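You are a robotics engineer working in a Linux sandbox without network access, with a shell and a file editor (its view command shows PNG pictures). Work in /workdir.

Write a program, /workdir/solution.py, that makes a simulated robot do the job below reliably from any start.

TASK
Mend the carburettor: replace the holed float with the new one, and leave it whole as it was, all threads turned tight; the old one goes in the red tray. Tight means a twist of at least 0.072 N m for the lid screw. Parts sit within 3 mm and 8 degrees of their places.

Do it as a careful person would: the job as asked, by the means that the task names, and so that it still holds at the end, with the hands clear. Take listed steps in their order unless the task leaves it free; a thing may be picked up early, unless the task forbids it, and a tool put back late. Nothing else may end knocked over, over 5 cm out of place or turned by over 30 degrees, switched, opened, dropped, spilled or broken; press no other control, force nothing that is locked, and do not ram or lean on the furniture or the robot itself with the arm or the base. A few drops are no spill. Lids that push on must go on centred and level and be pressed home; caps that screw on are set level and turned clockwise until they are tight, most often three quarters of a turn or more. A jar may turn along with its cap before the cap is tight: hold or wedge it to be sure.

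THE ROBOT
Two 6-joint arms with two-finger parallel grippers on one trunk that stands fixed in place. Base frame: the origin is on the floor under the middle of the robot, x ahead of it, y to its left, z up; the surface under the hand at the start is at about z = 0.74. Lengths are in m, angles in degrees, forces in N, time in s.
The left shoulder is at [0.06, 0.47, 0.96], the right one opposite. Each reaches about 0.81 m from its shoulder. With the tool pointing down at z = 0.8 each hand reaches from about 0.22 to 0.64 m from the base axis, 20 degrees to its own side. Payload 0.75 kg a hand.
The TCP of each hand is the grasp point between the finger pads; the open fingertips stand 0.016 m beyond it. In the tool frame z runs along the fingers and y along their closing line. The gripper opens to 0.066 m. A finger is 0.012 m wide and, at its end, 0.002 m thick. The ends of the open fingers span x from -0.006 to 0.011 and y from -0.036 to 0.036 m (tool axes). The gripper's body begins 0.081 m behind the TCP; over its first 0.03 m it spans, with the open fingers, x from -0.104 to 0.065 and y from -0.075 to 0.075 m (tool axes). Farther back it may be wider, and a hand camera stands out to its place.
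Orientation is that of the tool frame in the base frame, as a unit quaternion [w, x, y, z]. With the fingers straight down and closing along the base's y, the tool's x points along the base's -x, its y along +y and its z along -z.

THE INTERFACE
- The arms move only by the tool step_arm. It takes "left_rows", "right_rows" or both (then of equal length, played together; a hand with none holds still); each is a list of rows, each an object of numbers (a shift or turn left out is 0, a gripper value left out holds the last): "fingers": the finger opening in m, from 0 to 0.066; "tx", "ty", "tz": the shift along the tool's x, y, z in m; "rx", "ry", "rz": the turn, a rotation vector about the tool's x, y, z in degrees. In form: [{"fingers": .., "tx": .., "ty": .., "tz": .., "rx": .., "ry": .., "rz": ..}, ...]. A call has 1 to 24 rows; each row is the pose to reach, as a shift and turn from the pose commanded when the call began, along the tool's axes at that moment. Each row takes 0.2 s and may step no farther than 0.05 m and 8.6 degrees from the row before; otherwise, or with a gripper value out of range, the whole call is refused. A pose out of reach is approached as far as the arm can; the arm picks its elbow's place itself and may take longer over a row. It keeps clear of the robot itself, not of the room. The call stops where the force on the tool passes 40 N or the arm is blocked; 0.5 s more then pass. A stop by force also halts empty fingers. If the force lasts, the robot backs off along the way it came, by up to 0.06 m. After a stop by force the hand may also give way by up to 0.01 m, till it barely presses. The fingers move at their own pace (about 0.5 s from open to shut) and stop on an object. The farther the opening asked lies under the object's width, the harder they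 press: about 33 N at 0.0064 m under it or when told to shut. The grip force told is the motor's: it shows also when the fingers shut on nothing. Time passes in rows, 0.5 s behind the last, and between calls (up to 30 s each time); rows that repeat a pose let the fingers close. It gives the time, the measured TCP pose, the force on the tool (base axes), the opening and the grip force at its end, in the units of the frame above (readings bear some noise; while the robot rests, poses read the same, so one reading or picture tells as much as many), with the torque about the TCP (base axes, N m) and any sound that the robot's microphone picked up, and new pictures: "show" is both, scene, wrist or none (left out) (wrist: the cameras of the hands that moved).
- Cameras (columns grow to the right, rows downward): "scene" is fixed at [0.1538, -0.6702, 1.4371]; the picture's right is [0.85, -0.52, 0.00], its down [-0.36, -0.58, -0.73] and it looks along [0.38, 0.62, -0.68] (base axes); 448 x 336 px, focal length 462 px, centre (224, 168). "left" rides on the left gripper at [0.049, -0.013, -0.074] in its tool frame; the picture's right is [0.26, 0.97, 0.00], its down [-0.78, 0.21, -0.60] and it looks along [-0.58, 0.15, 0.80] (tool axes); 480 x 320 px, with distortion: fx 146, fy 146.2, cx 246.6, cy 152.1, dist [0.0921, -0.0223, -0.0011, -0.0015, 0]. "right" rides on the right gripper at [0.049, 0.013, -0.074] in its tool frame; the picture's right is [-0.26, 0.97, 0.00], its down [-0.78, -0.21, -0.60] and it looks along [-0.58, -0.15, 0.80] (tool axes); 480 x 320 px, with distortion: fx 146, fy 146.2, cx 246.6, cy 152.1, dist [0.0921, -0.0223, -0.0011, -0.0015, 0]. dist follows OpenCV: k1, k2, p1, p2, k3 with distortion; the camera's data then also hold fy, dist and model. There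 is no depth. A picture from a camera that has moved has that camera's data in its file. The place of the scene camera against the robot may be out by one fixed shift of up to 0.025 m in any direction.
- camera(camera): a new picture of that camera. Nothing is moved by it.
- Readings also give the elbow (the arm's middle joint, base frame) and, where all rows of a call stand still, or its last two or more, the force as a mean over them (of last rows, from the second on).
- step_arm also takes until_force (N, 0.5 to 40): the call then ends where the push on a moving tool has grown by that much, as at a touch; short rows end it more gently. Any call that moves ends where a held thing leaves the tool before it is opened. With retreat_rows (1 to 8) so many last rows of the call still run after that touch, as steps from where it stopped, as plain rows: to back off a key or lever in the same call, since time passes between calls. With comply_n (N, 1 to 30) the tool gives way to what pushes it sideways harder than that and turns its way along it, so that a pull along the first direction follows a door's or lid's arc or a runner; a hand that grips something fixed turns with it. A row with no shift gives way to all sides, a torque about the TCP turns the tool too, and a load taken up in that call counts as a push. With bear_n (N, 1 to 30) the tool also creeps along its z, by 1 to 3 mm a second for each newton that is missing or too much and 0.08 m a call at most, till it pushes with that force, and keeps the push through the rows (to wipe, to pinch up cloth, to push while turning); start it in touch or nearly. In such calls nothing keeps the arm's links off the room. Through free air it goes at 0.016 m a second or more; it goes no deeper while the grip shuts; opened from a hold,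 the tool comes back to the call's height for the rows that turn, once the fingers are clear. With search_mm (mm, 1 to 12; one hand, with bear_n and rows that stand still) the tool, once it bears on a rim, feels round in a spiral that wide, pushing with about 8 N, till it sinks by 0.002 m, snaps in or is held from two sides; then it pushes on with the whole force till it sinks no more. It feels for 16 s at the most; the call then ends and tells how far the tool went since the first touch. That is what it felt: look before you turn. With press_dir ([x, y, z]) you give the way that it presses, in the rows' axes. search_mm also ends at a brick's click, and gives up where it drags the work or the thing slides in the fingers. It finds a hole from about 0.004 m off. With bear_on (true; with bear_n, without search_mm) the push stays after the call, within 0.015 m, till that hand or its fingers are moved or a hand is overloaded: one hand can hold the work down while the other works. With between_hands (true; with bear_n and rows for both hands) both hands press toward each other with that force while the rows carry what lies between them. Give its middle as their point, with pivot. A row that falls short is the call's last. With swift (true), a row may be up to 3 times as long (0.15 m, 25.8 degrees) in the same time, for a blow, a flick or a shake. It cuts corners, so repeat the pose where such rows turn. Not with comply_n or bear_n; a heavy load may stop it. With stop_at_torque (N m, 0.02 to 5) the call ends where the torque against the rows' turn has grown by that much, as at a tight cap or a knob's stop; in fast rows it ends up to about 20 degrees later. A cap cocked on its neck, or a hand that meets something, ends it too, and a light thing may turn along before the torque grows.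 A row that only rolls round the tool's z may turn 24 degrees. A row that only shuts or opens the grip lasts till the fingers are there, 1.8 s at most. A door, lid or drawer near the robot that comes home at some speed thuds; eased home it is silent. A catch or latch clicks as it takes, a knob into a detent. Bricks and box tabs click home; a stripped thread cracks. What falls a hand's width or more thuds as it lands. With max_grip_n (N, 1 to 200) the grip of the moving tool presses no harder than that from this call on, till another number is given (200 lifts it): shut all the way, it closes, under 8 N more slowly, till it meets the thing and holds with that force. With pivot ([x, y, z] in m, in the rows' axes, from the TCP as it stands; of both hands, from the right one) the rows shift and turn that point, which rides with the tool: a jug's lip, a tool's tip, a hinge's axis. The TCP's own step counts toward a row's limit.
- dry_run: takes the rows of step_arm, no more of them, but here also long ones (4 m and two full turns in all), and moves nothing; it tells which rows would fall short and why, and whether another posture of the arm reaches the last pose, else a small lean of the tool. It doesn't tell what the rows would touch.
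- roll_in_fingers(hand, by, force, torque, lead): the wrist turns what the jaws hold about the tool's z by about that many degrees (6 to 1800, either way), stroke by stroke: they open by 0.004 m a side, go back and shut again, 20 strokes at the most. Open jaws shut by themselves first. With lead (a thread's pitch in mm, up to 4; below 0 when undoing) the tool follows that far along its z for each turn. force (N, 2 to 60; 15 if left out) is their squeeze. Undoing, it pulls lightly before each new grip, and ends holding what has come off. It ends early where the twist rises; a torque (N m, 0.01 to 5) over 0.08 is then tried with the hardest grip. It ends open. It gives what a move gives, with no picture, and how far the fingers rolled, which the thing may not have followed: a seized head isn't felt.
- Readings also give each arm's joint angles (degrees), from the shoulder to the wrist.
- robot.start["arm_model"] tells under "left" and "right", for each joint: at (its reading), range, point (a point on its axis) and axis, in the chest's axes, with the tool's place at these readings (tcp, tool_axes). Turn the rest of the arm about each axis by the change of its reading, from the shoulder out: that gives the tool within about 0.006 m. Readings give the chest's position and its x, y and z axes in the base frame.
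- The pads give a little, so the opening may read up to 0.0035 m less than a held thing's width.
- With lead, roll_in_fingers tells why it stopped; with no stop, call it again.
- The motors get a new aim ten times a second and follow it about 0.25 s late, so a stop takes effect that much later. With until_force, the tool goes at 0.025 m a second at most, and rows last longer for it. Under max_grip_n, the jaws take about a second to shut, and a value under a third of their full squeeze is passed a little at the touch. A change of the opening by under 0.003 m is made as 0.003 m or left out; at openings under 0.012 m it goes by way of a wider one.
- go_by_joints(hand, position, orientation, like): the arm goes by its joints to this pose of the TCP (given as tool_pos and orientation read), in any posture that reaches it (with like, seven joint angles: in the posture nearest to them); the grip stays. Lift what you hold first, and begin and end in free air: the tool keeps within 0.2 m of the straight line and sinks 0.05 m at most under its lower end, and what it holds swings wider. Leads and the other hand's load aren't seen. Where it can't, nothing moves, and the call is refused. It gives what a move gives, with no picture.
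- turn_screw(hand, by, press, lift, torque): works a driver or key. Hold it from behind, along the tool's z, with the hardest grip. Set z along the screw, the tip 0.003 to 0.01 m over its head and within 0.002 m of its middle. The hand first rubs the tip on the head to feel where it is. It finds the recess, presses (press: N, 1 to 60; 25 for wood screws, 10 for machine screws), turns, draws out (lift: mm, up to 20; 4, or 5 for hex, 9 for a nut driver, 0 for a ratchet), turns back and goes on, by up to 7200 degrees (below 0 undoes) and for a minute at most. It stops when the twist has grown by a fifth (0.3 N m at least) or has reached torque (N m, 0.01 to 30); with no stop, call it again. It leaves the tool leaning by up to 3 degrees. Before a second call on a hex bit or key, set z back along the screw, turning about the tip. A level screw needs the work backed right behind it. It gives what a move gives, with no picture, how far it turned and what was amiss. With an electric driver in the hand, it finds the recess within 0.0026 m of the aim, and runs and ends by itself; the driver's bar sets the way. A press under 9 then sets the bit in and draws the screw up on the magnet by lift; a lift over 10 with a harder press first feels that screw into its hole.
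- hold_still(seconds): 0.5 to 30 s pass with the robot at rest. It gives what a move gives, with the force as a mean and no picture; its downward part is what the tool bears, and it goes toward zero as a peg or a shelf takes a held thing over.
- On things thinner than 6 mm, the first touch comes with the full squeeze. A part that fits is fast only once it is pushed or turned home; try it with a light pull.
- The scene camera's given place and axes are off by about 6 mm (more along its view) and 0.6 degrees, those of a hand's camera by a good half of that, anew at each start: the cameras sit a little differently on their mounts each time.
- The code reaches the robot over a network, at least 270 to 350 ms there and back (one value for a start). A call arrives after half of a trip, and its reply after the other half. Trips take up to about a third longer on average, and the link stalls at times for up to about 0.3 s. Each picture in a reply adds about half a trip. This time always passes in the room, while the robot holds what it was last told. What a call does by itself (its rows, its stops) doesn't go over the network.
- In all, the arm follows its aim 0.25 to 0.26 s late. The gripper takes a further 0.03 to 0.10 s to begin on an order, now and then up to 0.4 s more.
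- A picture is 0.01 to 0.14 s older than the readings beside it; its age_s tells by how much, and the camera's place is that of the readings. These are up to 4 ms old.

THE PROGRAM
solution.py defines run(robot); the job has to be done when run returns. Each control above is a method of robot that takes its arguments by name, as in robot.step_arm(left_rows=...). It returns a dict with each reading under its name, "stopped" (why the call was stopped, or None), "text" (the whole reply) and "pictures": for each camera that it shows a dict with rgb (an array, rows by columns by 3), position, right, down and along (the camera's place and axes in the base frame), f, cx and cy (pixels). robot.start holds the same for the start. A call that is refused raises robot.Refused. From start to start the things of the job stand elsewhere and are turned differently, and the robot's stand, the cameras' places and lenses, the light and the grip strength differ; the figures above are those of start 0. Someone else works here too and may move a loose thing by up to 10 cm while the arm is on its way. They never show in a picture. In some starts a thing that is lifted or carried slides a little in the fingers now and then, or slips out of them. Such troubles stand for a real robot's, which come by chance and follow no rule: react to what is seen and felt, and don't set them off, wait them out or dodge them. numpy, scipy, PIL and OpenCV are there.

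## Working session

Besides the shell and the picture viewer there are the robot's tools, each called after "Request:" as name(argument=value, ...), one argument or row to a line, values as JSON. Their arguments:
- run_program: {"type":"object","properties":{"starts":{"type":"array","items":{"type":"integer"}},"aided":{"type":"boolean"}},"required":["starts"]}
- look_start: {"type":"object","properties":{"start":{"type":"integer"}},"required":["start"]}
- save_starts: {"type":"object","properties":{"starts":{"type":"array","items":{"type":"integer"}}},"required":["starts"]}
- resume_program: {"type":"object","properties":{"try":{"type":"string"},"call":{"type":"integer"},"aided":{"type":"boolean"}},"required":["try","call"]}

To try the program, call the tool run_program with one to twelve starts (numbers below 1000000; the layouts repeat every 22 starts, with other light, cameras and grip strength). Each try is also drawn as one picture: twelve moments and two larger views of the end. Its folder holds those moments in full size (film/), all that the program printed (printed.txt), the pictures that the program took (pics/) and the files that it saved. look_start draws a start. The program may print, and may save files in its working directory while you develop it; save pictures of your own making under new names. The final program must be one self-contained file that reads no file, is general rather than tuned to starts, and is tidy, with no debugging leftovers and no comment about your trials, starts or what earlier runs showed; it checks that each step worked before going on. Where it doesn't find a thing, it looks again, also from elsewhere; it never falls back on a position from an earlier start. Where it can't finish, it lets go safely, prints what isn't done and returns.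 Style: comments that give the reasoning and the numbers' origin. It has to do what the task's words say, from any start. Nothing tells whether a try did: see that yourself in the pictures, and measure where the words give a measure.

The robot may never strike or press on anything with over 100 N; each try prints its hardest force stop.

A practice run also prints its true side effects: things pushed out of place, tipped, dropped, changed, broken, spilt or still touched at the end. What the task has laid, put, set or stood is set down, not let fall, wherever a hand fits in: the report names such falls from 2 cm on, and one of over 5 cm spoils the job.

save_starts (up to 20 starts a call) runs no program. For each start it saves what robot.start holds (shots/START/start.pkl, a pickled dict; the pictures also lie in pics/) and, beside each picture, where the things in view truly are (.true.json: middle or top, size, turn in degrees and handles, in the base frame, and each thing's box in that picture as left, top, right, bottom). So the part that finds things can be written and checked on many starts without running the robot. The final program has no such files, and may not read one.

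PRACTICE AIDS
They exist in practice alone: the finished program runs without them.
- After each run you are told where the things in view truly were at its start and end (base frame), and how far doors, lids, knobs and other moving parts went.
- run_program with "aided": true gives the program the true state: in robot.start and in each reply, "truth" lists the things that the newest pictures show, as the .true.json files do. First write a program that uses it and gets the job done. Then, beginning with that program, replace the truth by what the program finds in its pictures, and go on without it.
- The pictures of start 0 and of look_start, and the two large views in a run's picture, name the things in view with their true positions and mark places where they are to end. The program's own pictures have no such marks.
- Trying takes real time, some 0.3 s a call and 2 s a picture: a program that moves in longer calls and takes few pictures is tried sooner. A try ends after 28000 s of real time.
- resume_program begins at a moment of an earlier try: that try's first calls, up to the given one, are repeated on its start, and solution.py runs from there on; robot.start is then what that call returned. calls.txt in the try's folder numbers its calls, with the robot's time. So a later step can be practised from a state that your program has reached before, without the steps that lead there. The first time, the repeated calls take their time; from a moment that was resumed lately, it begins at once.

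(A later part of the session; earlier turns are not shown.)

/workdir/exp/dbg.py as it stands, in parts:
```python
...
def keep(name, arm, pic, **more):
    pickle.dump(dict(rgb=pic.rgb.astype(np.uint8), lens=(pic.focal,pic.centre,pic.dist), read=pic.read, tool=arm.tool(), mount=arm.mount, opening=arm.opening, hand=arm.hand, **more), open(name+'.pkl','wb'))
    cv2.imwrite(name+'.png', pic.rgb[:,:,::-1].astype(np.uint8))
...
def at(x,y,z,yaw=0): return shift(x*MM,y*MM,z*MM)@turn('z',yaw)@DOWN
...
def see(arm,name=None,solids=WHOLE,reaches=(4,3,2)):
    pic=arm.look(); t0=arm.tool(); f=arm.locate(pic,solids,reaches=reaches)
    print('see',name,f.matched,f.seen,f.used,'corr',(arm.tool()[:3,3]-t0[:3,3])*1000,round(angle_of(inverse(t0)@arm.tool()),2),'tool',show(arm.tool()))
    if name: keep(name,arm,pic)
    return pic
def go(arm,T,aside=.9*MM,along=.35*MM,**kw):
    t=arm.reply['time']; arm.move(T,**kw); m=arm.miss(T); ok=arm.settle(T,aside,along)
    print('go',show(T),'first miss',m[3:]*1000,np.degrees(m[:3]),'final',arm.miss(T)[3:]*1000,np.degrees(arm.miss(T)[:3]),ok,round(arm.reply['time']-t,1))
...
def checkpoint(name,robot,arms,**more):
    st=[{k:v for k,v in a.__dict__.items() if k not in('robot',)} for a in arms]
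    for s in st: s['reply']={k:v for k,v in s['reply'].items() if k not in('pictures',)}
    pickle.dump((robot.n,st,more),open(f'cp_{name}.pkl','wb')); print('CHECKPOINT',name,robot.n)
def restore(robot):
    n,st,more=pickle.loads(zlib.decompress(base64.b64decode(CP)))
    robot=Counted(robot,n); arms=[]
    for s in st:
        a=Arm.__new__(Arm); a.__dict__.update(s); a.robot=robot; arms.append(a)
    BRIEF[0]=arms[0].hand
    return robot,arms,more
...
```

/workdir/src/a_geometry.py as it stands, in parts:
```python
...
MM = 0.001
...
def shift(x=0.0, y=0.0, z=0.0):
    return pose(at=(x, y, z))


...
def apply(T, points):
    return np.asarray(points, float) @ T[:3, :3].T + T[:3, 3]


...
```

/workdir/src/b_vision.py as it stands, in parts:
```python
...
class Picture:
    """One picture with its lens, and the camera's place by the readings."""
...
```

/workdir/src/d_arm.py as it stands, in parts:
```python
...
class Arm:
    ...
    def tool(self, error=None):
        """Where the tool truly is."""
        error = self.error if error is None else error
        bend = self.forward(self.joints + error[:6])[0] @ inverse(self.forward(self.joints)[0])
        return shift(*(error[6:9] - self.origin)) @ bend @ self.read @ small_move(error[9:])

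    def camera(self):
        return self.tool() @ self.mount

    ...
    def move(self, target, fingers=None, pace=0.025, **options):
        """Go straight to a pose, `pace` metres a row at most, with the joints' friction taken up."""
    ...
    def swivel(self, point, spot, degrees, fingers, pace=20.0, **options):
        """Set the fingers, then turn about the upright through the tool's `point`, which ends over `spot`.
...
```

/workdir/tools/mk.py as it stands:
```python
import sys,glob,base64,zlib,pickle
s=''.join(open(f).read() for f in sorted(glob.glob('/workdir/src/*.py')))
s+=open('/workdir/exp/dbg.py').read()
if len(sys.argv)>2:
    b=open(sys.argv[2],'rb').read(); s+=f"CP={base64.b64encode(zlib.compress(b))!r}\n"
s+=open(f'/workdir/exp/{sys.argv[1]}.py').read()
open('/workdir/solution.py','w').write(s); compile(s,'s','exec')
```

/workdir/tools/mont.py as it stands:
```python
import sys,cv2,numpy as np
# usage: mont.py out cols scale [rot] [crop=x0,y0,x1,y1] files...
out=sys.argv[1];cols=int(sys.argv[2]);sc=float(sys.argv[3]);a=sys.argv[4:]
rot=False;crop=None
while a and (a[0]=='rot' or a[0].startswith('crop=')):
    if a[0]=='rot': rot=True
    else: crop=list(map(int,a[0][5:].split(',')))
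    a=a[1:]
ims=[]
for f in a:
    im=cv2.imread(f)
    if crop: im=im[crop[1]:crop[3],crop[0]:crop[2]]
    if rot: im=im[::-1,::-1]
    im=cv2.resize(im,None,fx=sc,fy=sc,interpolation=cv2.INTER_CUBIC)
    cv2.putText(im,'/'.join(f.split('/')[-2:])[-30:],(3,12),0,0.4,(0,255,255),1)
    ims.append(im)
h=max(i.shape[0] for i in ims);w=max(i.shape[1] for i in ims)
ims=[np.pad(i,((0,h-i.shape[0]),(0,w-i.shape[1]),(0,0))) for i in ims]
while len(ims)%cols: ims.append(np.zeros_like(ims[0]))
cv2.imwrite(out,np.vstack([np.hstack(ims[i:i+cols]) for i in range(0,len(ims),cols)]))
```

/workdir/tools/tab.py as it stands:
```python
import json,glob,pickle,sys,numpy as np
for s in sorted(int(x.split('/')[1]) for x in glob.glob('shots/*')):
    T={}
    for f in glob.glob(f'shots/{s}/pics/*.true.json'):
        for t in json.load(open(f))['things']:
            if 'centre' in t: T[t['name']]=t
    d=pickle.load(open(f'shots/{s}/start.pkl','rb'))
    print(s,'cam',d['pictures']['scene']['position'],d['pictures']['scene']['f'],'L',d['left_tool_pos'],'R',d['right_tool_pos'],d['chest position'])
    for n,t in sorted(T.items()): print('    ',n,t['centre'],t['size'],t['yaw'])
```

```bash
cd /workdir && python tools/tab.py; cat shots/0/pics/*scene*.true.json | head -120; ls shots/0 shots/0/pics; cat tools/core.py
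```

```text
0 cam [ 0.1538 -0.6702  1.4371] 461.6 L [0.3493, 0.0497, 0.9892] R [0.358, -0.261, 1.0718] [0.0, -0.0001, 0.96]
     carburettor leaflet [0.652, -0.156, 0.873] [0.42, 0.193, 0.265] -89.0
     cross screwdriver [0.312, -0.281, 0.755] [0.204, 0.034, 0.031] 67.0
     finned head [0.348, -0.5, 0.755] [0.092, 0.092, 0.03] -90.0
     float chamber lid [0.433, -0.14, 0.821] [0.076, 0.047, 0.042] -90.0
     lid screw [0.433, -0.171, 0.806] [0.009, 0.009, 0.015] -90.0
     new barrel [0.506, -0.515, 0.778] [0.092, 0.116, 0.076] -90.0
     new float [0.333, -0.094, 0.766] [0.034, 0.034, 0.053] -22.0
     red tray [0.479, 0.005, 0.751] [0.11, 0.09, 0.022] 99.0
     screw block [0.494, -0.257, 0.746] [0.07, 0.032, 0.012] -110.0
1 cam [-0.1417  0.3606  1.1831] 461.6 L [0.2778, 0.0825, 1.0485] R [0.3643, -0.203, 1.0401] [-0.0, 0.0, 0.96]
     carburettor leaflet [0.752, -0.12, 0.873] [0.42, 0.193, 0.265] -74.0
     cross screwdriver [0.407, -0.251, 0.755] [0.204, 0.034, 0.031] 80.0
     finned head [0.398, -0.45, 0.755] [0.092, 0.092, 0.03] -90.0
     float chamber lid [0.483, -0.09, 0.821] [0.076, 0.047, 0.042] -90.0
     new barrel [0.556, -0.465, 0.778] [0.092, 0.116, 0.076] -90.0
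     new float [0.557, 0.128, 0.766] [0.034, 0.034, 0.053] -132.0
     red tray [0.468, 0.036, 0.751] [0.11, 0.09, 0.022] -173.0
     screw block [0.483, -0.251, 0.746] [0.07, 0.032, 0.012] -81.0
2 cam [ 0.0966 -0.5516  1.8539] 461.6 L [0.3412, 0.2426, 1.0715] R [0.2842, -0.0464, 1.0405] [-0.0, -0.0001, 0.96]
     cross screwdriver [0.376, -0.065, 0.755] [0.204, 0.034, 0.031] 58.0
     finned head [0.398, -0.3, 0.755] [0.092, 0.092, 0.03] -90.0
     float chamber lid [0.483, 0.06, 0.821] [0.076, 0.047, 0.042] -90.0
     new float [0.559, 0.199, 0.766] [0.034, 0.034, 0.053] 70.0
     red tray [0.344, 0.134, 0.751] [0.11, 0.09, 0.022] -73.0
3 cam [-0.0998  0.4426  1.3555] 461.6 L [0.3679, 0.1979, 1.0143] R [0.3223, -0.1435, 0.9916] [-0.0001, 0.0002, 0.9599]
     brass washer [0.328, -0.51, 0.757] [0.018, 0.017, 0.002] -90.0
     carburettor leaflet [0.684, -0.105, 0.873] [0.42, 0.193, 0.265] -89.0
     cross screwdriver [0.326, -0.198, 0.755] [0.204, 0.034, 0.031] 76.0
     finned head [0.348, -0.4, 0.755] [0.092, 0.092, 0.03] -90.0
     float chamber lid [0.433, -0.04, 0.821] [0.076, 0.047, 0.042] -90.0
     head nut [0.276, -0.51, 0.754] [0.015, 0.013, 0.012] -90.0
     lid screw [0.433, -0.071, 0.806] [0.009, 0.009, 0.015] -90.0
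     new barrel [0.506, -0.415, 0.778] [0.092, 0.116, 0.076] -90.0
     new float [0.51, 0.106, 0.766] [0.034, 0.034, 0.053] 136.0
     red tray [0.378, 0.084, 0.751] [0.11, 0.09, 0.022] 54.0
     screw block [0.455, -0.192, 0.746] [0.07, 0.032, 0.012] -90.0
4 cam [-0.2267 -1.2164  1.8999] 461.6 L [0.3515, 0.0165, 0.9886] R [0.4413, -0.3588, 1.0327] [0.0, -0.0, 0.9601]
     black plug cap [0.568, -0.675, 0.761] [0.02, 0.019, 0.042] -90.0
     brass washer [0.378, -0.707, 0.757] [0.018, 0.017, 0.002] -90.0
     carburettor leaflet [0.72, -0.249, 0.873] [0.42, 0.193, 0.265] -94.0
     cross screwdriver [0.358, -0.304, 0.755] [0.204, 0.034, 0.031] 51.0
     finned head [0.398, -0.55, 0.755] [0.092, 0.092, 0.03] -90.0
     float chamber lid [0.483, -0.19, 0.821] [0.076, 0.047, 0.042] -90.0
     head nut [0.326, -0.66, 0.754] [0.015, 0.013, 0.012] -90.0
     lid screw [0.483, -0.221, 0.806] [0.009, 0.009, 0.015] -90.0
     new barrel [0.556, -0.565, 0.778] [0.092, 0.116, 0.076] -90.0
     new float [0.483, -0.065, 0.766] [0.034, 0.034, 0.053] -107.0
     new piston [0.483, -0.675, 0.762] [0.04, 0.04, 0.044] -90.0
     red tray [0.344, -0.039, 0.751] [0.11, 0.09, 0.022] -110.0
     screw block [0.547, -0.358, 0.746] [0.07, 0.032, 0.012] -103.0
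5 cam [ 0.0885 -0.61    1.4213] 461.6 L [0.3468, 0.0647, 0.9891] R [0.3306, -0.2557, 1.0957] [0.0001, 0.0, 0.9601]
     cross screwdriver [0.428, -0.334, 0.755] [0.204, 0.034, 0.031] 59.0
     float chamber lid [0.533, -0.19, 0.821] [0.076, 0.047, 0.042] -90.0
     new float [0.546, -0.057, 0.766] [0.034, 0.034, 0.053] -163.0
     red tray [0.409, -0.036, 0.751] [0.11, 0.09, 0.022] -96.0
     screw block [0.572, -0.327, 0.746] [0.07, 0.032, 0.012] -108.0
6 cam [ 0.3164 -0.7083  1.4673] 461.6 L [0.3428, 0.0814, 0.9902] R [0.3745, -0.3016, 1.0492] [0.0001, -0.0, 0.9601]
     carburettor leaflet [0.716, -0.191, 0.873] [0.42, 0.193, 0.265] -81.0
     cross screwdriver [0.337, -0.268, 0.755] [0.204, 0.034, 0.031] 58.0
     finned head [0.398, -0.55, 0.755] [0.092, 0.092, 0.03] -90.0
     float chamber lid [0.483, -0.19, 0.821] [0.076, 0.047, 0.042] -90.0
     new barrel [0.556, -0.565, 0.778] [0.092, 0.116, 0.076] -90.0
     new float [0.519, 0.017, 0.766] [0.034, 0.034, 0.053] -140.0
     red tray [0.4, -0.051, 0.751] [0.11, 0.09, 0.022] 60.0
     screw block [0.488, -0.352, 0.746] [0.07, 0.032, 0.012] -100.0
7 cam [ 0.2623 -0.6717  1.3769] 440.5 L [0.3288, 0.131, 0.9906] R [0.26, -0.1273, 1.0761] [0.0001, 0.0, 0.9601]
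     cross screwdriver [0.374, -0.161, 0.755] [0.204, 0.034, 0.031] 82.0
     float chamber lid [0.483, -0.09, 0.821] [0.076, 0.047, 0.042] -90.0
     new float [0.617, 0.058, 0.766] [0.034, 0.034, 0.053] 25.0
     red tray [0.366, 0.056, 0.751] [0.11, 0.09, 0.022] -92.0
     screw block [0.526, -0.196, 0.746] [0.07, 0.032, 0.012] -84.0
8 cam [ 0.1506 -0.6235  1.4336] 461.6 L [0.3242, 0.1404, 0.9913] R [0.316, -0.1589, 1.0699] [-0.0001, -0.0001, 0.9599]
     cross screwdriver [0.339, -0.184, 0.755] [0.204, 0.034, 0.031] 60.0
     finned head [0.398, -0.45, 0.755] [0.092, 0.092, 0.03] -90.0
     float chamber lid [0.483, -0.09, 0.821] [0.076, 0.047, 0.042] -90.0
     new float [0.493, 0.046, 0.766] [0.034, 0.034, 0.053] 97.0
     red tray [0.359, 0.021, 0.751] [0.11, 0.09, 0.022] 62.0
     screw block [0.492, -0.29, 0.746] [0.07, 0.032, 0.012] -101.0
9 cam [ 0.3691 -0.7798  1.4056] 453.7 L [0.2805, 0.0717, 1.0615] R [0.3537, -0.2216, 1.016] [-0.0, 0.0, 0.9599]
     cross screwdriver [0.422, -0.289, 0.755] [0.204, 0.034, 0.031] 73.0
     finned head [0.448, -0.55, 0.755] [0.092, 0.092, 0.03] -90.0
     float chamber lid [0.533, -0.19, 0.821] [0.076, 0.047, 0.042] -90.0
     new float [0.572, -0.024, 0.766] [0.034, 0.034, 0.053] 83.0
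     red tray [0.475, -0.029, 0.751] [0.11, 0.09, 0.022] 77.0
     screw block [0.607, -0.324, 0.746] [0.07, 0.032, 0.012] -87.0
10 cam [ 0.1808 -0.7053  1.3756] 461.6 L [0.278, 0.0797, 1.067] R [0.3489, -0.2297, 1.0546] [-0.0002, 0.0001, 0.96]
     brass washer [0.378, -0.56, 0.757] [0.018, 0.017, 0.002] -90.0
     cross screwdriver [0.423, -0.265, 0.755] [0.204, 0.034, 0.031] 71.0
     finned head [0.398, -0.45, 0.755] [0.092, 0.092, 0.03] -90.0
     float chamber lid [0.483, -0.09, 0.821] [0.076, 0.047, 0.042] -90.0
     head nut [0.326, -0.56, 0.754] [0.015, 0.013, 0.012] -90.0
     new barrel [0.556, -0.465, 0.778] [0.092, 0.116, 0.076] -90.0
     new float [0.54, 0.077, 0.766] [0.034, 0.034, 0.053] 150.0
     red tray [0.371, 0.002, 0.751] [0.11, 0.09, 0.022] -103.0
     screw block [0.572, -0.255, 0.746] [0.07, 0.032, 0.012] -97.0
11 cam [ 0.2692 -0.6259  1.5004] 461.6 L [0.3315, 0.1206, 0.9912] R [0.3077, -0.1753, 1.0895] [-0.0, -0.0001, 0.9601]
     cross screwdriver [0.32, -0.228, 0.755] [0.204, 0.034, 0.031] 58.0
     finned head [0.348, -0.45, 0.755] [0.092, 0.092, 0.03] -90.0
     float chamber lid [0.433, -0.09, 0.821] [0.076, 0.047, 0.042] -90.0
     lid screw [0.433, -0.121, 0.806] [0.009, 0.009, 0.015] -90.0
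     new float [0.317, -0.061, 0.766] [0.034, 0.034, 0.053] -46.0
     red tray [0.417, 0.066, 0.751] [0.11, 0.09, 0.022] -125.0
     screw block [0.453, -0.25, 0.746] [0.07, 0.032, 0.012] -63.0
12 cam [ 0.1538 -0.6897  1.301 ] 461.6 L [0.2681, 0.1094, 1.0727] R [0.3121, -0.1661, 1.0577] [-0.0001, -0.0, 0.96]
     carburettor leaflet [0.694, -0.087, 0.873] [0.42, 0.193, 0.265] -87.0
     cross screwdriver [0.321, -0.212, 0.755] [0.204, 0.034, 0.031] 67.0
     finned head [0.348, -0.45, 0.755] [0.092, 0.092, 0.03] -90.0
     float chamber lid [0.433, -0.09, 0.821] [0.076, 0.047, 0.042] -90.0
     new barrel [0.506, -0.465, 0.778] [0.092, 0.116, 0.076] -90.0
     new float [0.529, 0.043, 0.766] [0.034, 0.034, 0.053] 55.0
     red tray [0.383, 0.063, 0.751] [0.11, 0.09, 0.022] -12.0
     screw block [0.521, -0.232, 0.746] [0.07, 0.032, 0.012] -67.0
13 cam [-0.0517  0.4358  1.8366] 461.6 L [0.3392, 0.0965, 1.0266] R [0.3726, -0.2836, 1.0222] [0.0, -0.0002, 0.9603]
     brass washer [0.378, -0.61, 0.757] [0.018, 0.017, 0.002] -90.0
     carburettor leaflet [0.706, -0.132, 0.873] [0.42, 0.193, 0.265] -85.0
     cross screwdriver [0.357, -0.294, 0.755] [0.204, 0.034, 0.031] 60.0
     finned head [0.398, -0.5, 0.755] [0.092, 0.092, 0.03] -90.0
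     float chamber lid [0.483, -0.14, 0.821] [0.076, 0.047, 0.042] -90.0
     head nut [0.326, -0.61, 0.754] [0.015, 0.013, 0.012] -90.0
     new barrel [0.556, -0.515, 0.778] [0.092, 0.116, 0.076] -90.0
     new float [0.371, -0.114, 0.766] [0.034, 0.034, 0.053] 22.0
     new piston [0.483, -0.625, 0.762] [0.04, 0.04, 0.044] -90.0
     red tray [0.476, 0.03, 0.751] [0.11, 0.09, 0.022] -89.0
     screw block [0.504, -0.308, 0.746] [0.07, 0.032, 0.012] -92.0
14 cam [-0.0151  0.0671  2.0041] 461.6 L [0.3292, 0.1297, 1.0152] R [0.3018, -0.1837, 1.1008] [0.0, -0.0, 0.96]
     carburettor leaflet [0.644, -0.131, 0.873] [0.42, 0.193, 0.265] -94.0
     cross screwdriver [0.343, -0.249, 0.755] [0.204, 0.034, 0.031] 83.0
     finned head [0.348, -0.45, 0.755] [0.092, 0.092, 0.03] -90.0
     float chamber lid [0.433, -0.09, 0.821] [0.076, 0.047, 0.042] -90.0
     lid screw [0.433, -0.121, 0.806] [0.009, 0.009, 0.015] -90.0
     new float [0.429, 0.113, 0.766] [0.034, 0.034, 0.053] -40.0
     red tray [0.296, 0.039, 0.751] [0.11, 0.09, 0.022] -91.0
     screw block [0.445, -0.28, 0.746] [0.07, 0.032, 0.012] -72.0
15 cam [ 0.1934 -0.5707  1.5424] 461.6 L [0.3483, 0.0486, 0.9895] R [0.3369, -0.2479, 1.0726] [-0.0002, -0.0001, 0.9602]
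     carburettor leaflet [0.693, -0.199, 0.873] [0.42, 0.193, 0.265] -86.0
     cross screwdriver [0.422, -0.35, 0.755] [0.204, 0.034, 0.031] 54.0
     finned head [0.398, -0.55, 0.755] [0.092, 0.092, 0.03] -90.0
     float chamber lid [0.483, -0.19, 0.821] [0.076, 0.047, 0.042] -90.0
     new float [0.531, 0.012, 0.766] [0.034, 0.034, 0.053] 96.0
     red tray [0.415, -0.041, 0.751] [0.11, 0.09, 0.022] 31.0
     screw block [0.536, -0.324, 0.746] [0.07, 0.032, 0.012] -96.0
16 cam [ 0.1478 -0.6644  1.3822] 461.6 L [0.3432, 0.0831, 1.0266] R [0.3614, -0.2089, 1.0341] [0.0002, 0.0001, 0.9599]
     carburettor leaflet [0.734, -0.154, 0.873] [0.42, 0.193, 0.265] -95.0
     cross screwdriver [0.365, -0.177, 0.755] [0.204, 0.034, 0.031] 61.0
     finned head [0.398, -0.5, 0.755] [0.092, 0.092, 0.03] -90.0
     float chamber lid [0.483, -0.14, 0.821] [0.076, 0.047, 0.042] -90.0
     new barrel [0.556, -0.515, 0.778] [0.092, 0.116, 0.076] -90.0
     new float [0.548, 0.018, 0.766] [0.034, 0.034, 0.053] -157.0
     red tray [0.389, -0.006, 0.751] [0.11, 0.09, 0.022] 179.0
     screw block [0.505, -0.255, 0.746] [0.07, 0.032, 0.012] -81.0
17 cam [ 0.2481 -0.8117  1.3575] 452.7 L [0.2878, 0.0316, 1.049] R [0.3054, -0.1786, 1.1093] [-0.0, -0.0002, 0.96]
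     cross screwdriver [0.35, -0.277, 0.755] [0.204, 0.034, 0.031] 64.0
     float chamber lid [0.483, -0.14, 0.821] [0.076, 0.047, 0.042] -90.0
     new float [0.53, 0.008, 0.766] [0.034, 0.034, 0.053] 40.0
     red tray [0.366, -0.055, 0.751] [0.11, 0.09, 0.022] 71.0
     screw block [0.487, -0.254, 0.746] [0.07, 0.032, 0.012] -111.0
18 cam [ 0.1738 -0.646   1.4473] 461.6 L [0.3311, 0.1222, 0.9906] R [0.3035, -0.1815, 1.0738] [0.0, -0.0, 0.9598]
     cross screwdriver [0.343, -0.245, 0.755] [0.204, 0.034, 0.031] 41.0
     finned head [0.348, -0.45, 0.755] [0.092, 0.092, 0.03] -90.0
     float chamber lid [0.433, -0.09, 0.821] [0.076, 0.047, 0.042] -90.0
     lid screw [0.433, -0.121, 0.806] [0.009, 0.009, 0.015] -90.0
     new float [0.464, 0.064, 0.766] [0.034, 0.034, 0.053] 105.0
     red tray [0.338, 0.015, 0.751] [0.11, 0.09, 0.022] -28.0
     screw block [0.562, -0.177, 0.746] [0.07, 0.032, 0.012] -90.0
19 cam [-0.1348  0.3416  1.4864] 461.6 L [0.4057, 0.2662, 1.0151] R [0.2713, -0.1001, 1.0651] [-0.0001, -0.0001, 0.96]
     cross screwdriver [0.343, -0.144, 0.755] [0.204, 0.034, 0.031] 34.0
     finned head [0.348, -0.35, 0.755] [0.092, 0.092, 0.03] -90.0
     float chamber lid [0.433, 0.01, 0.821] [0.076, 0.047, 0.042] -90.0
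     lid screw [0.433, -0.021, 0.806] [0.009, 0.009, 0.015] -90.0
     new float [0.476, 0.184, 0.766] [0.034, 0.034, 0.053] -13.0
     red tray [0.36, 0.15, 0.751] [0.11, 0.09, 0.022] -112.0
     screw block [0.492, -0.153, 0.746] [0.07, 0.032, 0.012] -118.0
{"time_s": 0.0, "things": [{"name": "new float", "centre": [0.333, -0.094, 0.766], "size": [0.034, 0.034, 0.053], "yaw": -22.0, "tilt": 0, "foot_top_z": [0.74, 0.793], "box": [139, 213, 158, 237]}, {"name": "float chamber lid", "centre": [0.433, -0.14, 0.821], "size": [0.076, 0.047, 0.042], "yaw": -90.0, "tilt": 0, "foot_top_z": [0.8, 0.842], "box": [191, 189, 216, 216]}, {"name": "lid screw", "centre": [0.433, -0.171, 0.806], "size": [0.009, 0.009, 0.015], "yaw": -90.0, "tilt": 0, "foot_top_z": [0.799, 0.814]}, {"name": "red tray", "top": [0.479, 0.005, 0.744], "size": [0.1, 0.08], "yaw": -81.0}, {"name": "red tray", "centre": [0.479, 0.005, 0.751], "size": [0.11, 0.09, 0.022], "yaw": 99.0, "tilt": 0, "foot_top_z": [0.74, 0.762], "box": [160, 147, 220, 195]}, {"name": "cross screwdriver", "centre": [0.312, -0.281, 0.755], "size": [0.204, 0.034, 0.031], "yaw": 67.0, "tilt": 0, "foot_top_z": [0.74, 0.771], "handles": [[0.29, -0.333, 0.755]], "box": [176, 258, 197, 336]}, {"name": "screw block", "centre": [0.494, -0.257, 0.746], "size": [0.07, 0.032, 0.012], "yaw": -110.0, "tilt": 0, "foot_top_z": [0.74, 0.752], "box": [251, 234, 278, 271]}, {"name": "carburettor leaflet", "centre": [0.652, -0.156, 0.873], "size": [0.42, 0.193, 0.265], "yaw": -89.0, "tilt": 0, "foot_top_z": [0.74, 1.005], "box": [214, 29, 433, 281]}, {"name": "finned head", "centre": [0.348, -0.5, 0.755], "size": [0.092, 0.092, 0.03], "yaw": -90.0, "tilt": 0, "foot_top_z": [0.74, 0.77]}, {"name": "new barrel", "centre": [0.506, -0.515, 0.778], "size":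 [0.092, 0.116, 0.076], "yaw": -90.0, "tilt": 0, "foot_top_z": [0.74, 0.816], "box": [342, 305, 418, 336]}]}shots/0:
pics
start.pkl

shots/0/pics:
000_left.json
000_left.png
000_left.true.json
000_right.json
000_right.png
000_right.true.json
000_scene.json
000_scene.png
000_scene.true.json
import glob,pickle,sys,os
for f in sorted(glob.glob('/workdir/src/*.py')):
    exec(compile(open(f).read(),f,'exec'),globals())
np.set_printoptions(precision=3, suppress=True, linewidth=170)
def load(f): return pickle.load(open(f,'rb'))
def draw(pic,solids,count,sc=4,crop=None,reach=2,gamma=.8):
    im=cv2.resize((255*(pic.rgb[:,:,::-1]/255)**gamma).astype(np.uint8),None,fx=sc,fy=sc,interpolation=cv2.INTER_CUBIC)
    for s,T in solids:
        pr,sh,n=silhouette(pic,s,T,1.5)
        for p in pic.project(apply(T,on_solid(s,pr,sh))): 
            q=np.clip((p+.5)*sc,-9,9999).astype(int); cv2.circle(im,tuple(q),0 if not s.outline else 1,(255,255,255) if not s.outline else (0,0,255),-1)
    if count:
        o,pr,sh,m,n,ok=outline_points(pic,solids,count,reach)
        for p in m[ok]: cv2.circle(im,tuple(((p+.5)*sc).astype(int)),1,(0,255,0),-1)
    if crop: im=im[crop[1]*sc:crop[3]*sc,crop[0]*sc:crop[2]*sc]
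    return im
def grid(ims,cols):
    h=max(i.shape[0] for i in ims);w=max(i.shape[1] for i in ims)
    ims=[np.pad(i,((0,h-i.shape[0]),(0,w-i.shape[1]),(0,0))) for i in ims]
    while len(ims)%cols: ims.append(np.zeros_like(ims[0]))
    return np.vstack([np.hstack(ims[i:i+cols]) for i in range(0,len(ims),cols)])
def picof(f):
    d=load(f); p=Picture.__new__(Picture); p.rgb=d['rgb'].astype(np.float32); p.focal,p.centre,p.dist=d['lens']; p.size=np.array(p.rgb.shape[1::-1]); p.read=d['read']
    d['fingers']=[(s,inverse(d['mount'])@shift(y=side*d['opening']/2)) for side,ss in FINGERS.items() for s in ss]
    d['cam']=d['tool']@d['mount']
    return p,d
```

View /workdir/start0/pics/000_scene.png

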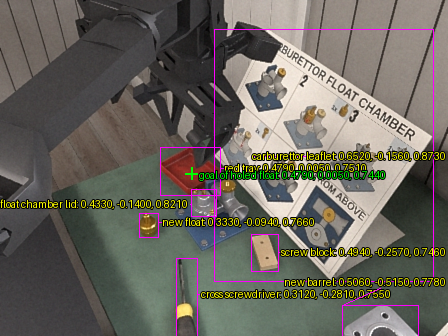

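```bash
cd /workdir && cat > exp/e23.py <<'EOF'
def tr(robot,A,pic=None):
    r=robot.camera(camera=A.hand)
    if pic: keep(pic,A,Picture(r['pictures'][A.hand]))
    out=[]
    for t in r['truth']:
        if ('lid' in t['name'] or 'block' in t['name']) and 'centre' in t:
            p=((np.array(t['centre'])-A.origin)*1000).round(0)
            out.append(f"{t['name'][-5:]} {p} y{t['yaw']} t{t['tilt']}")
    print('  ',pic,(apply(A.tool(),[3*MM,0,14*MM])*1000).round(1),round(A.opening*1000,1),A.reply.get('sound') or '',' | '.join(out))
def run(robot):
    robot,(A,B),_=restore(robot)
    P=np.array([3,0,14])*MM; S=np.array([0,-31*MM])
    T=lambda z,yaw=90,x=0,y=-31: at(x,y,z,yaw)@shift(x=-3*MM)
    A.move(T(130,60),fingers=.016); A.move(T(102,60)); see(A,'s0'); go(A,T(89.5,60)); see(A,'s1')
    r=A.swivel(P,S,50,0,max_grip_n=200); tr(robot,A,'s2')
    A.move(T(96,125),pace=.003); tr(robot,A,'s3')
    A.move(T(104,125),pace=.003); tr(robot,A,'s4'); see(A)
    A.move(T(135,90)); tr(robot,A,'s5')
    A.move(T(135,90,0,-100)); tr(robot,A,'s6')
    A.move(T(100,70,61,-117)); tr(robot,A,'s7')
    checkpoint('screw',robot,[A,B])
    for k,(z,yaw,x,y) in enumerate([(70,70,61,-117),(55,70,61,-117),(45,70,55,-135),(45,30,67,-100),(45,0,61,-117),(45,-40,61,-117),(45,110,61,-117)]):
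        A.move(T(z,yaw,x,y)); see(A,None); tr(robot,A,f'b{k}')
EOF
python tools/mk.py e23 runs/016_start0/cp_free.pkl
```

```text
(no output)
```

Request:
resume_program(
  try="016_start0",
  call=237,
  aided=true,
)

```text
start 0: the program ran to its end; ended at 523 s after 40 calls; force stops 0; side effects: cb screw1 is still touched; picture: runs/027_start0/film.png
truly, at the start (base frame, m): new float middle [0.333, -0.094, 0.766], turned -22.0 degrees; float chamber lid middle [0.433, -0.14, 0.821], turned -90.0 degrees; lid screw middle [0.433, -0.171, 0.806], turned -90.0 degrees; red tray top [0.479, 0.005, 0.744], turned -81.0 degrees; red tray middle [0.479, 0.005, 0.751], turned 99.0 degrees; cross screwdriver middle [0.312, -0.281, 0.755], turned 67.0 degrees; screw block middle [0.494, -0.257, 0.746], turned -110.0 degrees; carburettor leaflet middle [0.652, -0.156, 0.873], turned -89.0 degrees; finned head middle [0.348, -0.5, 0.755], turned -90.0 degrees; new barrel middle [0.506, -0.515, 0.778], turned -90.0 degrees
truly, at the end (base frame, m): new float middle [0.333, -0.094, 0.766], turned -22.0 degrees; float chamber lid middle [0.433, -0.14, 0.821], turned -91.0 degrees; lid screw middle [0.493, -0.256, 0.764], turned -24.0 degrees; red tray top [0.479, 0.005, 0.744], turned -81.0 degrees; screw block middle [0.494, -0.257, 0.746], turned -110.0 degrees; carburettor leaflet middle [0.652, -0.156, 0.873], turned -89.0 degrees; cross screwdriver middle [0.312, -0.281, 0.755], turned 67.0 degrees; red tray middle [0.479, 0.005, 0.751], turned 99.0 degrees; new barrel middle [0.506, -0.515, 0.778], turned -90.0 degrees
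 0. -31.  71.] y-55.0 t2 | block [  61. -117.    6.] y-110.0 t0
   s3 [ -0.4 -31.5  80.1] 7.7  r lid [ 0.  0. 81.] y-90.0 t0 | screw [ -1. -30.  77.] y-40.0 t1 | block [  61. -117.    6.] y-110.0 t0
   s4 [ -0.6 -31.2  91. ] 7.7  r lid [ 0.  0. 81.] y-91.0 t0 | screw [ -1. -30.  88.] y-39.0 t1 | block [  61. -117.    6.] y-110.0 t0
see None 114 126 True corr [-0.41  0.47 -0.14] 0.2 tool [ -2.7 -28.2 104.8] rot [  0.1   0.2 125.3]
   s5 [  0.1 -32.2 120.9] 7.7  r lid [ 0.  0. 81.] y-91.0 t0 | screw [  0. -32. 117.] y-74.0 t1 | block [  61. -117.    6.] y-110.0 t0
   s6 [ -1.  -99.4 121.6] 7.7  r lid [ 0.  0. 81.] y-91.0 t0 | screw [ -2. -99. 117.] y-75.0 t1 | block [  61. -117.    6.] y-110.0 t0
   s7 [  60.8 -115.6   87.2] 7.7  r lid [ 0.  0. 81.] y-91.0 t0 | screw [  61. -116.   82.] y-94.0 t1 | block [  61. -117.    6.] y-110.0 t0
CHECKPOINT screw 255
see None 0 0 False corr [0. 0. 0.] 0.0 tool [  62.5 -114.3   70.7] rot [-0.1 -0.2 69.8]
   b0 [  61.5 -117.1   56.7] 7.7  r lid [ 0.  0. 81.] y-91.0 t0 | screw [  61. -117.   52.] y-94.0 t1 | block [  61. -117.    6.] y-110.0 t0
see None 0 0 False corr [0. 0. 0.] 0.0 tool [  62.2 -113.3   54.8] rot [ 0.3 -0.3 69.8]
   b1 [  61.1 -116.    40.8] 7.7  r lid [ 0.  0. 81.] y-91.0 t0 | screw [  60. -116.   36.] y-94.0 t1 | block [  61. -117.    6.] y-110.0 t0
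see None 0 0 False corr [0. 0. 0.] 0.0 tool [  56.6 -132.7   43.8] rot [ 0.  -0.  69.7]
   b2 [  55.6 -135.5   29.8] 7.7  r lid [ 0.  0. 81.] y-91.0 t0 | screw [  55. -135.   23.] y-94.0 t0 | block [  61. -117.    6.] y-110.0 t0
see None 81 96 True corr [-1.3  -2.5  -0.64] 0.12 tool [  67.9 -100.9   44.9] rot [-0.3 -0.2 30.8]
   b3 [  65.4 -102.5   30.9] 7.7  r lid [ 0.  0. 81.] y-91.0 t0 | screw [  66. -100.   26.] y-133.0 t0 | block [  61. -117.    6.] y-110.0 t0
see None 41 47 True corr [-0.16 -0.55 -0.11] 0.08 tool [  63.7 -116.6   44. ] rot [-0.1  0.4 -0.1]
   b4 [  60.6 -116.6   30. ] 7.4  r lid [ 0.  0. 81.] y-91.0 t0 | screw [  61. -115.   23.] y-134.0 t1 | block [  61. -117.    6.] y-110.0 t0
see None 0 0 False corr [0. 0. 0.] 0.0 tool [  63.  -118.8   44.4] rot [  0.3  -0.1 -39.9]
   b5 [  60.7 -116.8   30.4] 7.4  r lid [ 0.  0. 81.] y-91.0 t0 | screw [  62. -116.   23.] y-174.0 t1 | block [  61. -117.    6.] y-110.0 t0
see None 0 0 False corr [0. 0. 0.] 0.0 tool [  58.6 -114.9   44.6] rot [ -0.2   0.2 110.3]
   b6 [  59.6 -117.8   30.6] 7.4  r lid [ 0.  0. 81.] y-91.0 t0 | screw [  60. -116.   24.] y-24.0 t1 | block [  61. -117.    6.] y-110.0 t0
```

```bash
cd /workdir && head -12 runs/027_start0/printed.txt; python tools/zoom.py view/z.png 4 runs/027_start0/s4.png:170,110,330,250 runs/027_start0/s6.png:170,110,330,250 runs/027_start0/b0.png:170,110,330,250 runs/027_start0/b2.png:170,110,330,250 runs/027_start0/b3.png:170,110,330,250 runs/027_start0/b4.png:170,110,330,250; cat tools/zoom.py
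```

```text
see s0 125 134 True corr [-0.24  0.24 -0.42] 0.16 tool [  1.7 -28.8 103.3] rot [-0.  0. 60.]
go [  1.5 -28.4  89.5] rot [ 0.  0. 60.] first miss [ 0.1  -0.1  -0.15] [ 0.02 -0.03 -0.24] final [ 0.1  -0.1  -0.15] [ 0.02 -0.03 -0.24] True 2.1
see s1 128 137 True corr [-0.74 -0.27 -0.56] 0.1 tool [  0.7 -28.5  88.8] rot [ 0.1  0.1 59.8]
   s2 [  0.6 -32.5  74.2] 7.7  r lid [ 0.  0. 81.] y-90.0 t0 | screw [  0. -31.  71.] y-55.0 t2 | block [  61. -117.    6.] y-110.0 t0
   s3 [ -0.4 -31.5  80.1] 7.7  r lid [ 0.  0. 81.] y-90.0 t0 | screw [ -1. -30.  77.] y-40.0 t1 | block [  61. -117.    6.] y-110.0 t0
   s4 [ -0.6 -31.2  91. ] 7.7  r lid [ 0.  0. 81.] y-91.0 t0 | screw [ -1. -30.  88.] y-39.0 t1 | block [  61. -117.    6.] y-110.0 t0
see None 114 126 True corr [-0.41  0.47 -0.14] 0.2 tool [ -2.7 -28.2 104.8] rot [  0.1   0.2 125.3]
   s5 [  0.1 -32.2 120.9] 7.7  r lid [ 0.  0. 81.] y-91.0 t0 | screw [  0. -32. 117.] y-74.0 t1 | block [  61. -117.    6.] y-110.0 t0
   s6 [ -1.  -99.4 121.6] 7.7  r lid [ 0.  0. 81.] y-91.0 t0 | screw [ -2. -99. 117.] y-75.0 t1 | block [  61. -117.    6.] y-110.0 t0
   s7 [  60.8 -115.6   87.2] 7.7  r lid [ 0.  0. 81.] y-91.0 t0 | screw [  61. -116.   82.] y-94.0 t1 | block [  61. -117.    6.] y-110.0 t0
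CHECKPOINT screw 255
see None 0 0 False corr [0. 0. 0.] 0.0 tool [  62.5 -114.3   70.7] rot [-0.1 -0.2 69.8]
import sys,cv2,numpy as np
def zoom(im,x0,y0,x1,y1,sc,gamma=0.8,step=10):
    c=im[y0:y1,x0:x1]
    c=(255*(c/255.)**gamma).astype(np.uint8)
    c=cv2.resize(c,None,fx=sc,fy=sc,interpolation=cv2.INTER_CUBIC)
    for x in range(-(-x0//step)*step,x1,step):
        X=int((x-x0+0.5)*sc); cv2.putText(c,str(x),(X-12,12),0,0.4,(0,255,255),1)
        for y in range(-(-y0//step)*step,y1,step):
            Y=int((y-y0+0.5)*sc); cv2.circle(c,(X,Y),1,(0,255,255),-1)
    for y in range(-(-y0//step)*step,y1,step):
        Y=int((y-y0+0.5)*sc); cv2.putText(c,str(y),(0,Y+4),0,0.4,(0,255,255),1)
    return c
if __name__=='__main__':
    out=sys.argv[1]; sc=int(sys.argv[2]); ims=[]
    for a in sys.argv[3:]:
        f,b=a.split(':'); ims.append(zoom(cv2.imread(f),*map(int,b.split(",")),sc,gamma=float(__import__("os").environ.get("G",0.8))))
    h=max(i.shape[0] for i in ims)
    cv2.imwrite(out,np.hstack([np.pad(i,((0,h-i.shape[0]),(0,4),(0,0))) for i in ims]))
```

View /workdir/view/z.png

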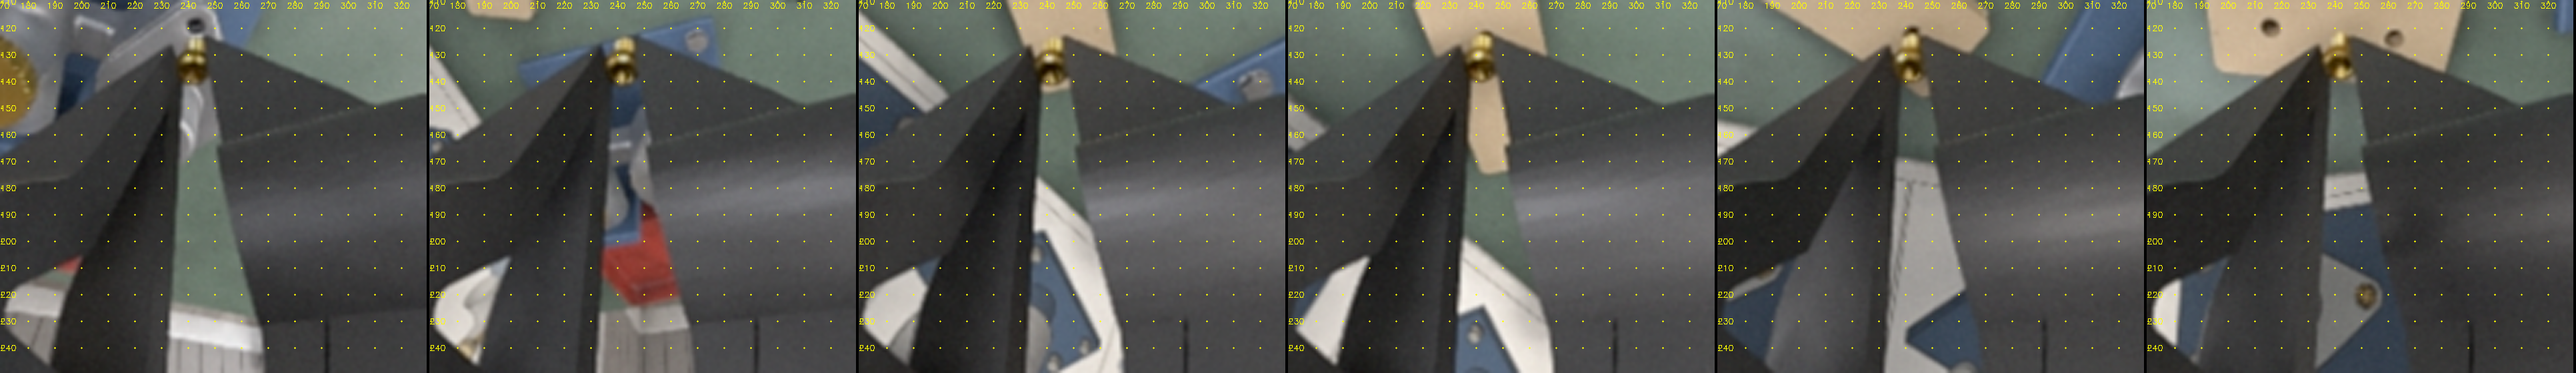

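```bash
cd /workdir && python tools/zoom.py view/z.png 9 runs/027_start0/s4.png:220,100,270,150 runs/027_start0/b3.png:220,100,270,150  runs/027_start0/b4.png:185,70,300,150 && python tools/mont.py view/m.png 3 1 runs/027_start0/{s6,s7,b0,b1,b4,b5}.png
```

```text
(no output)
```

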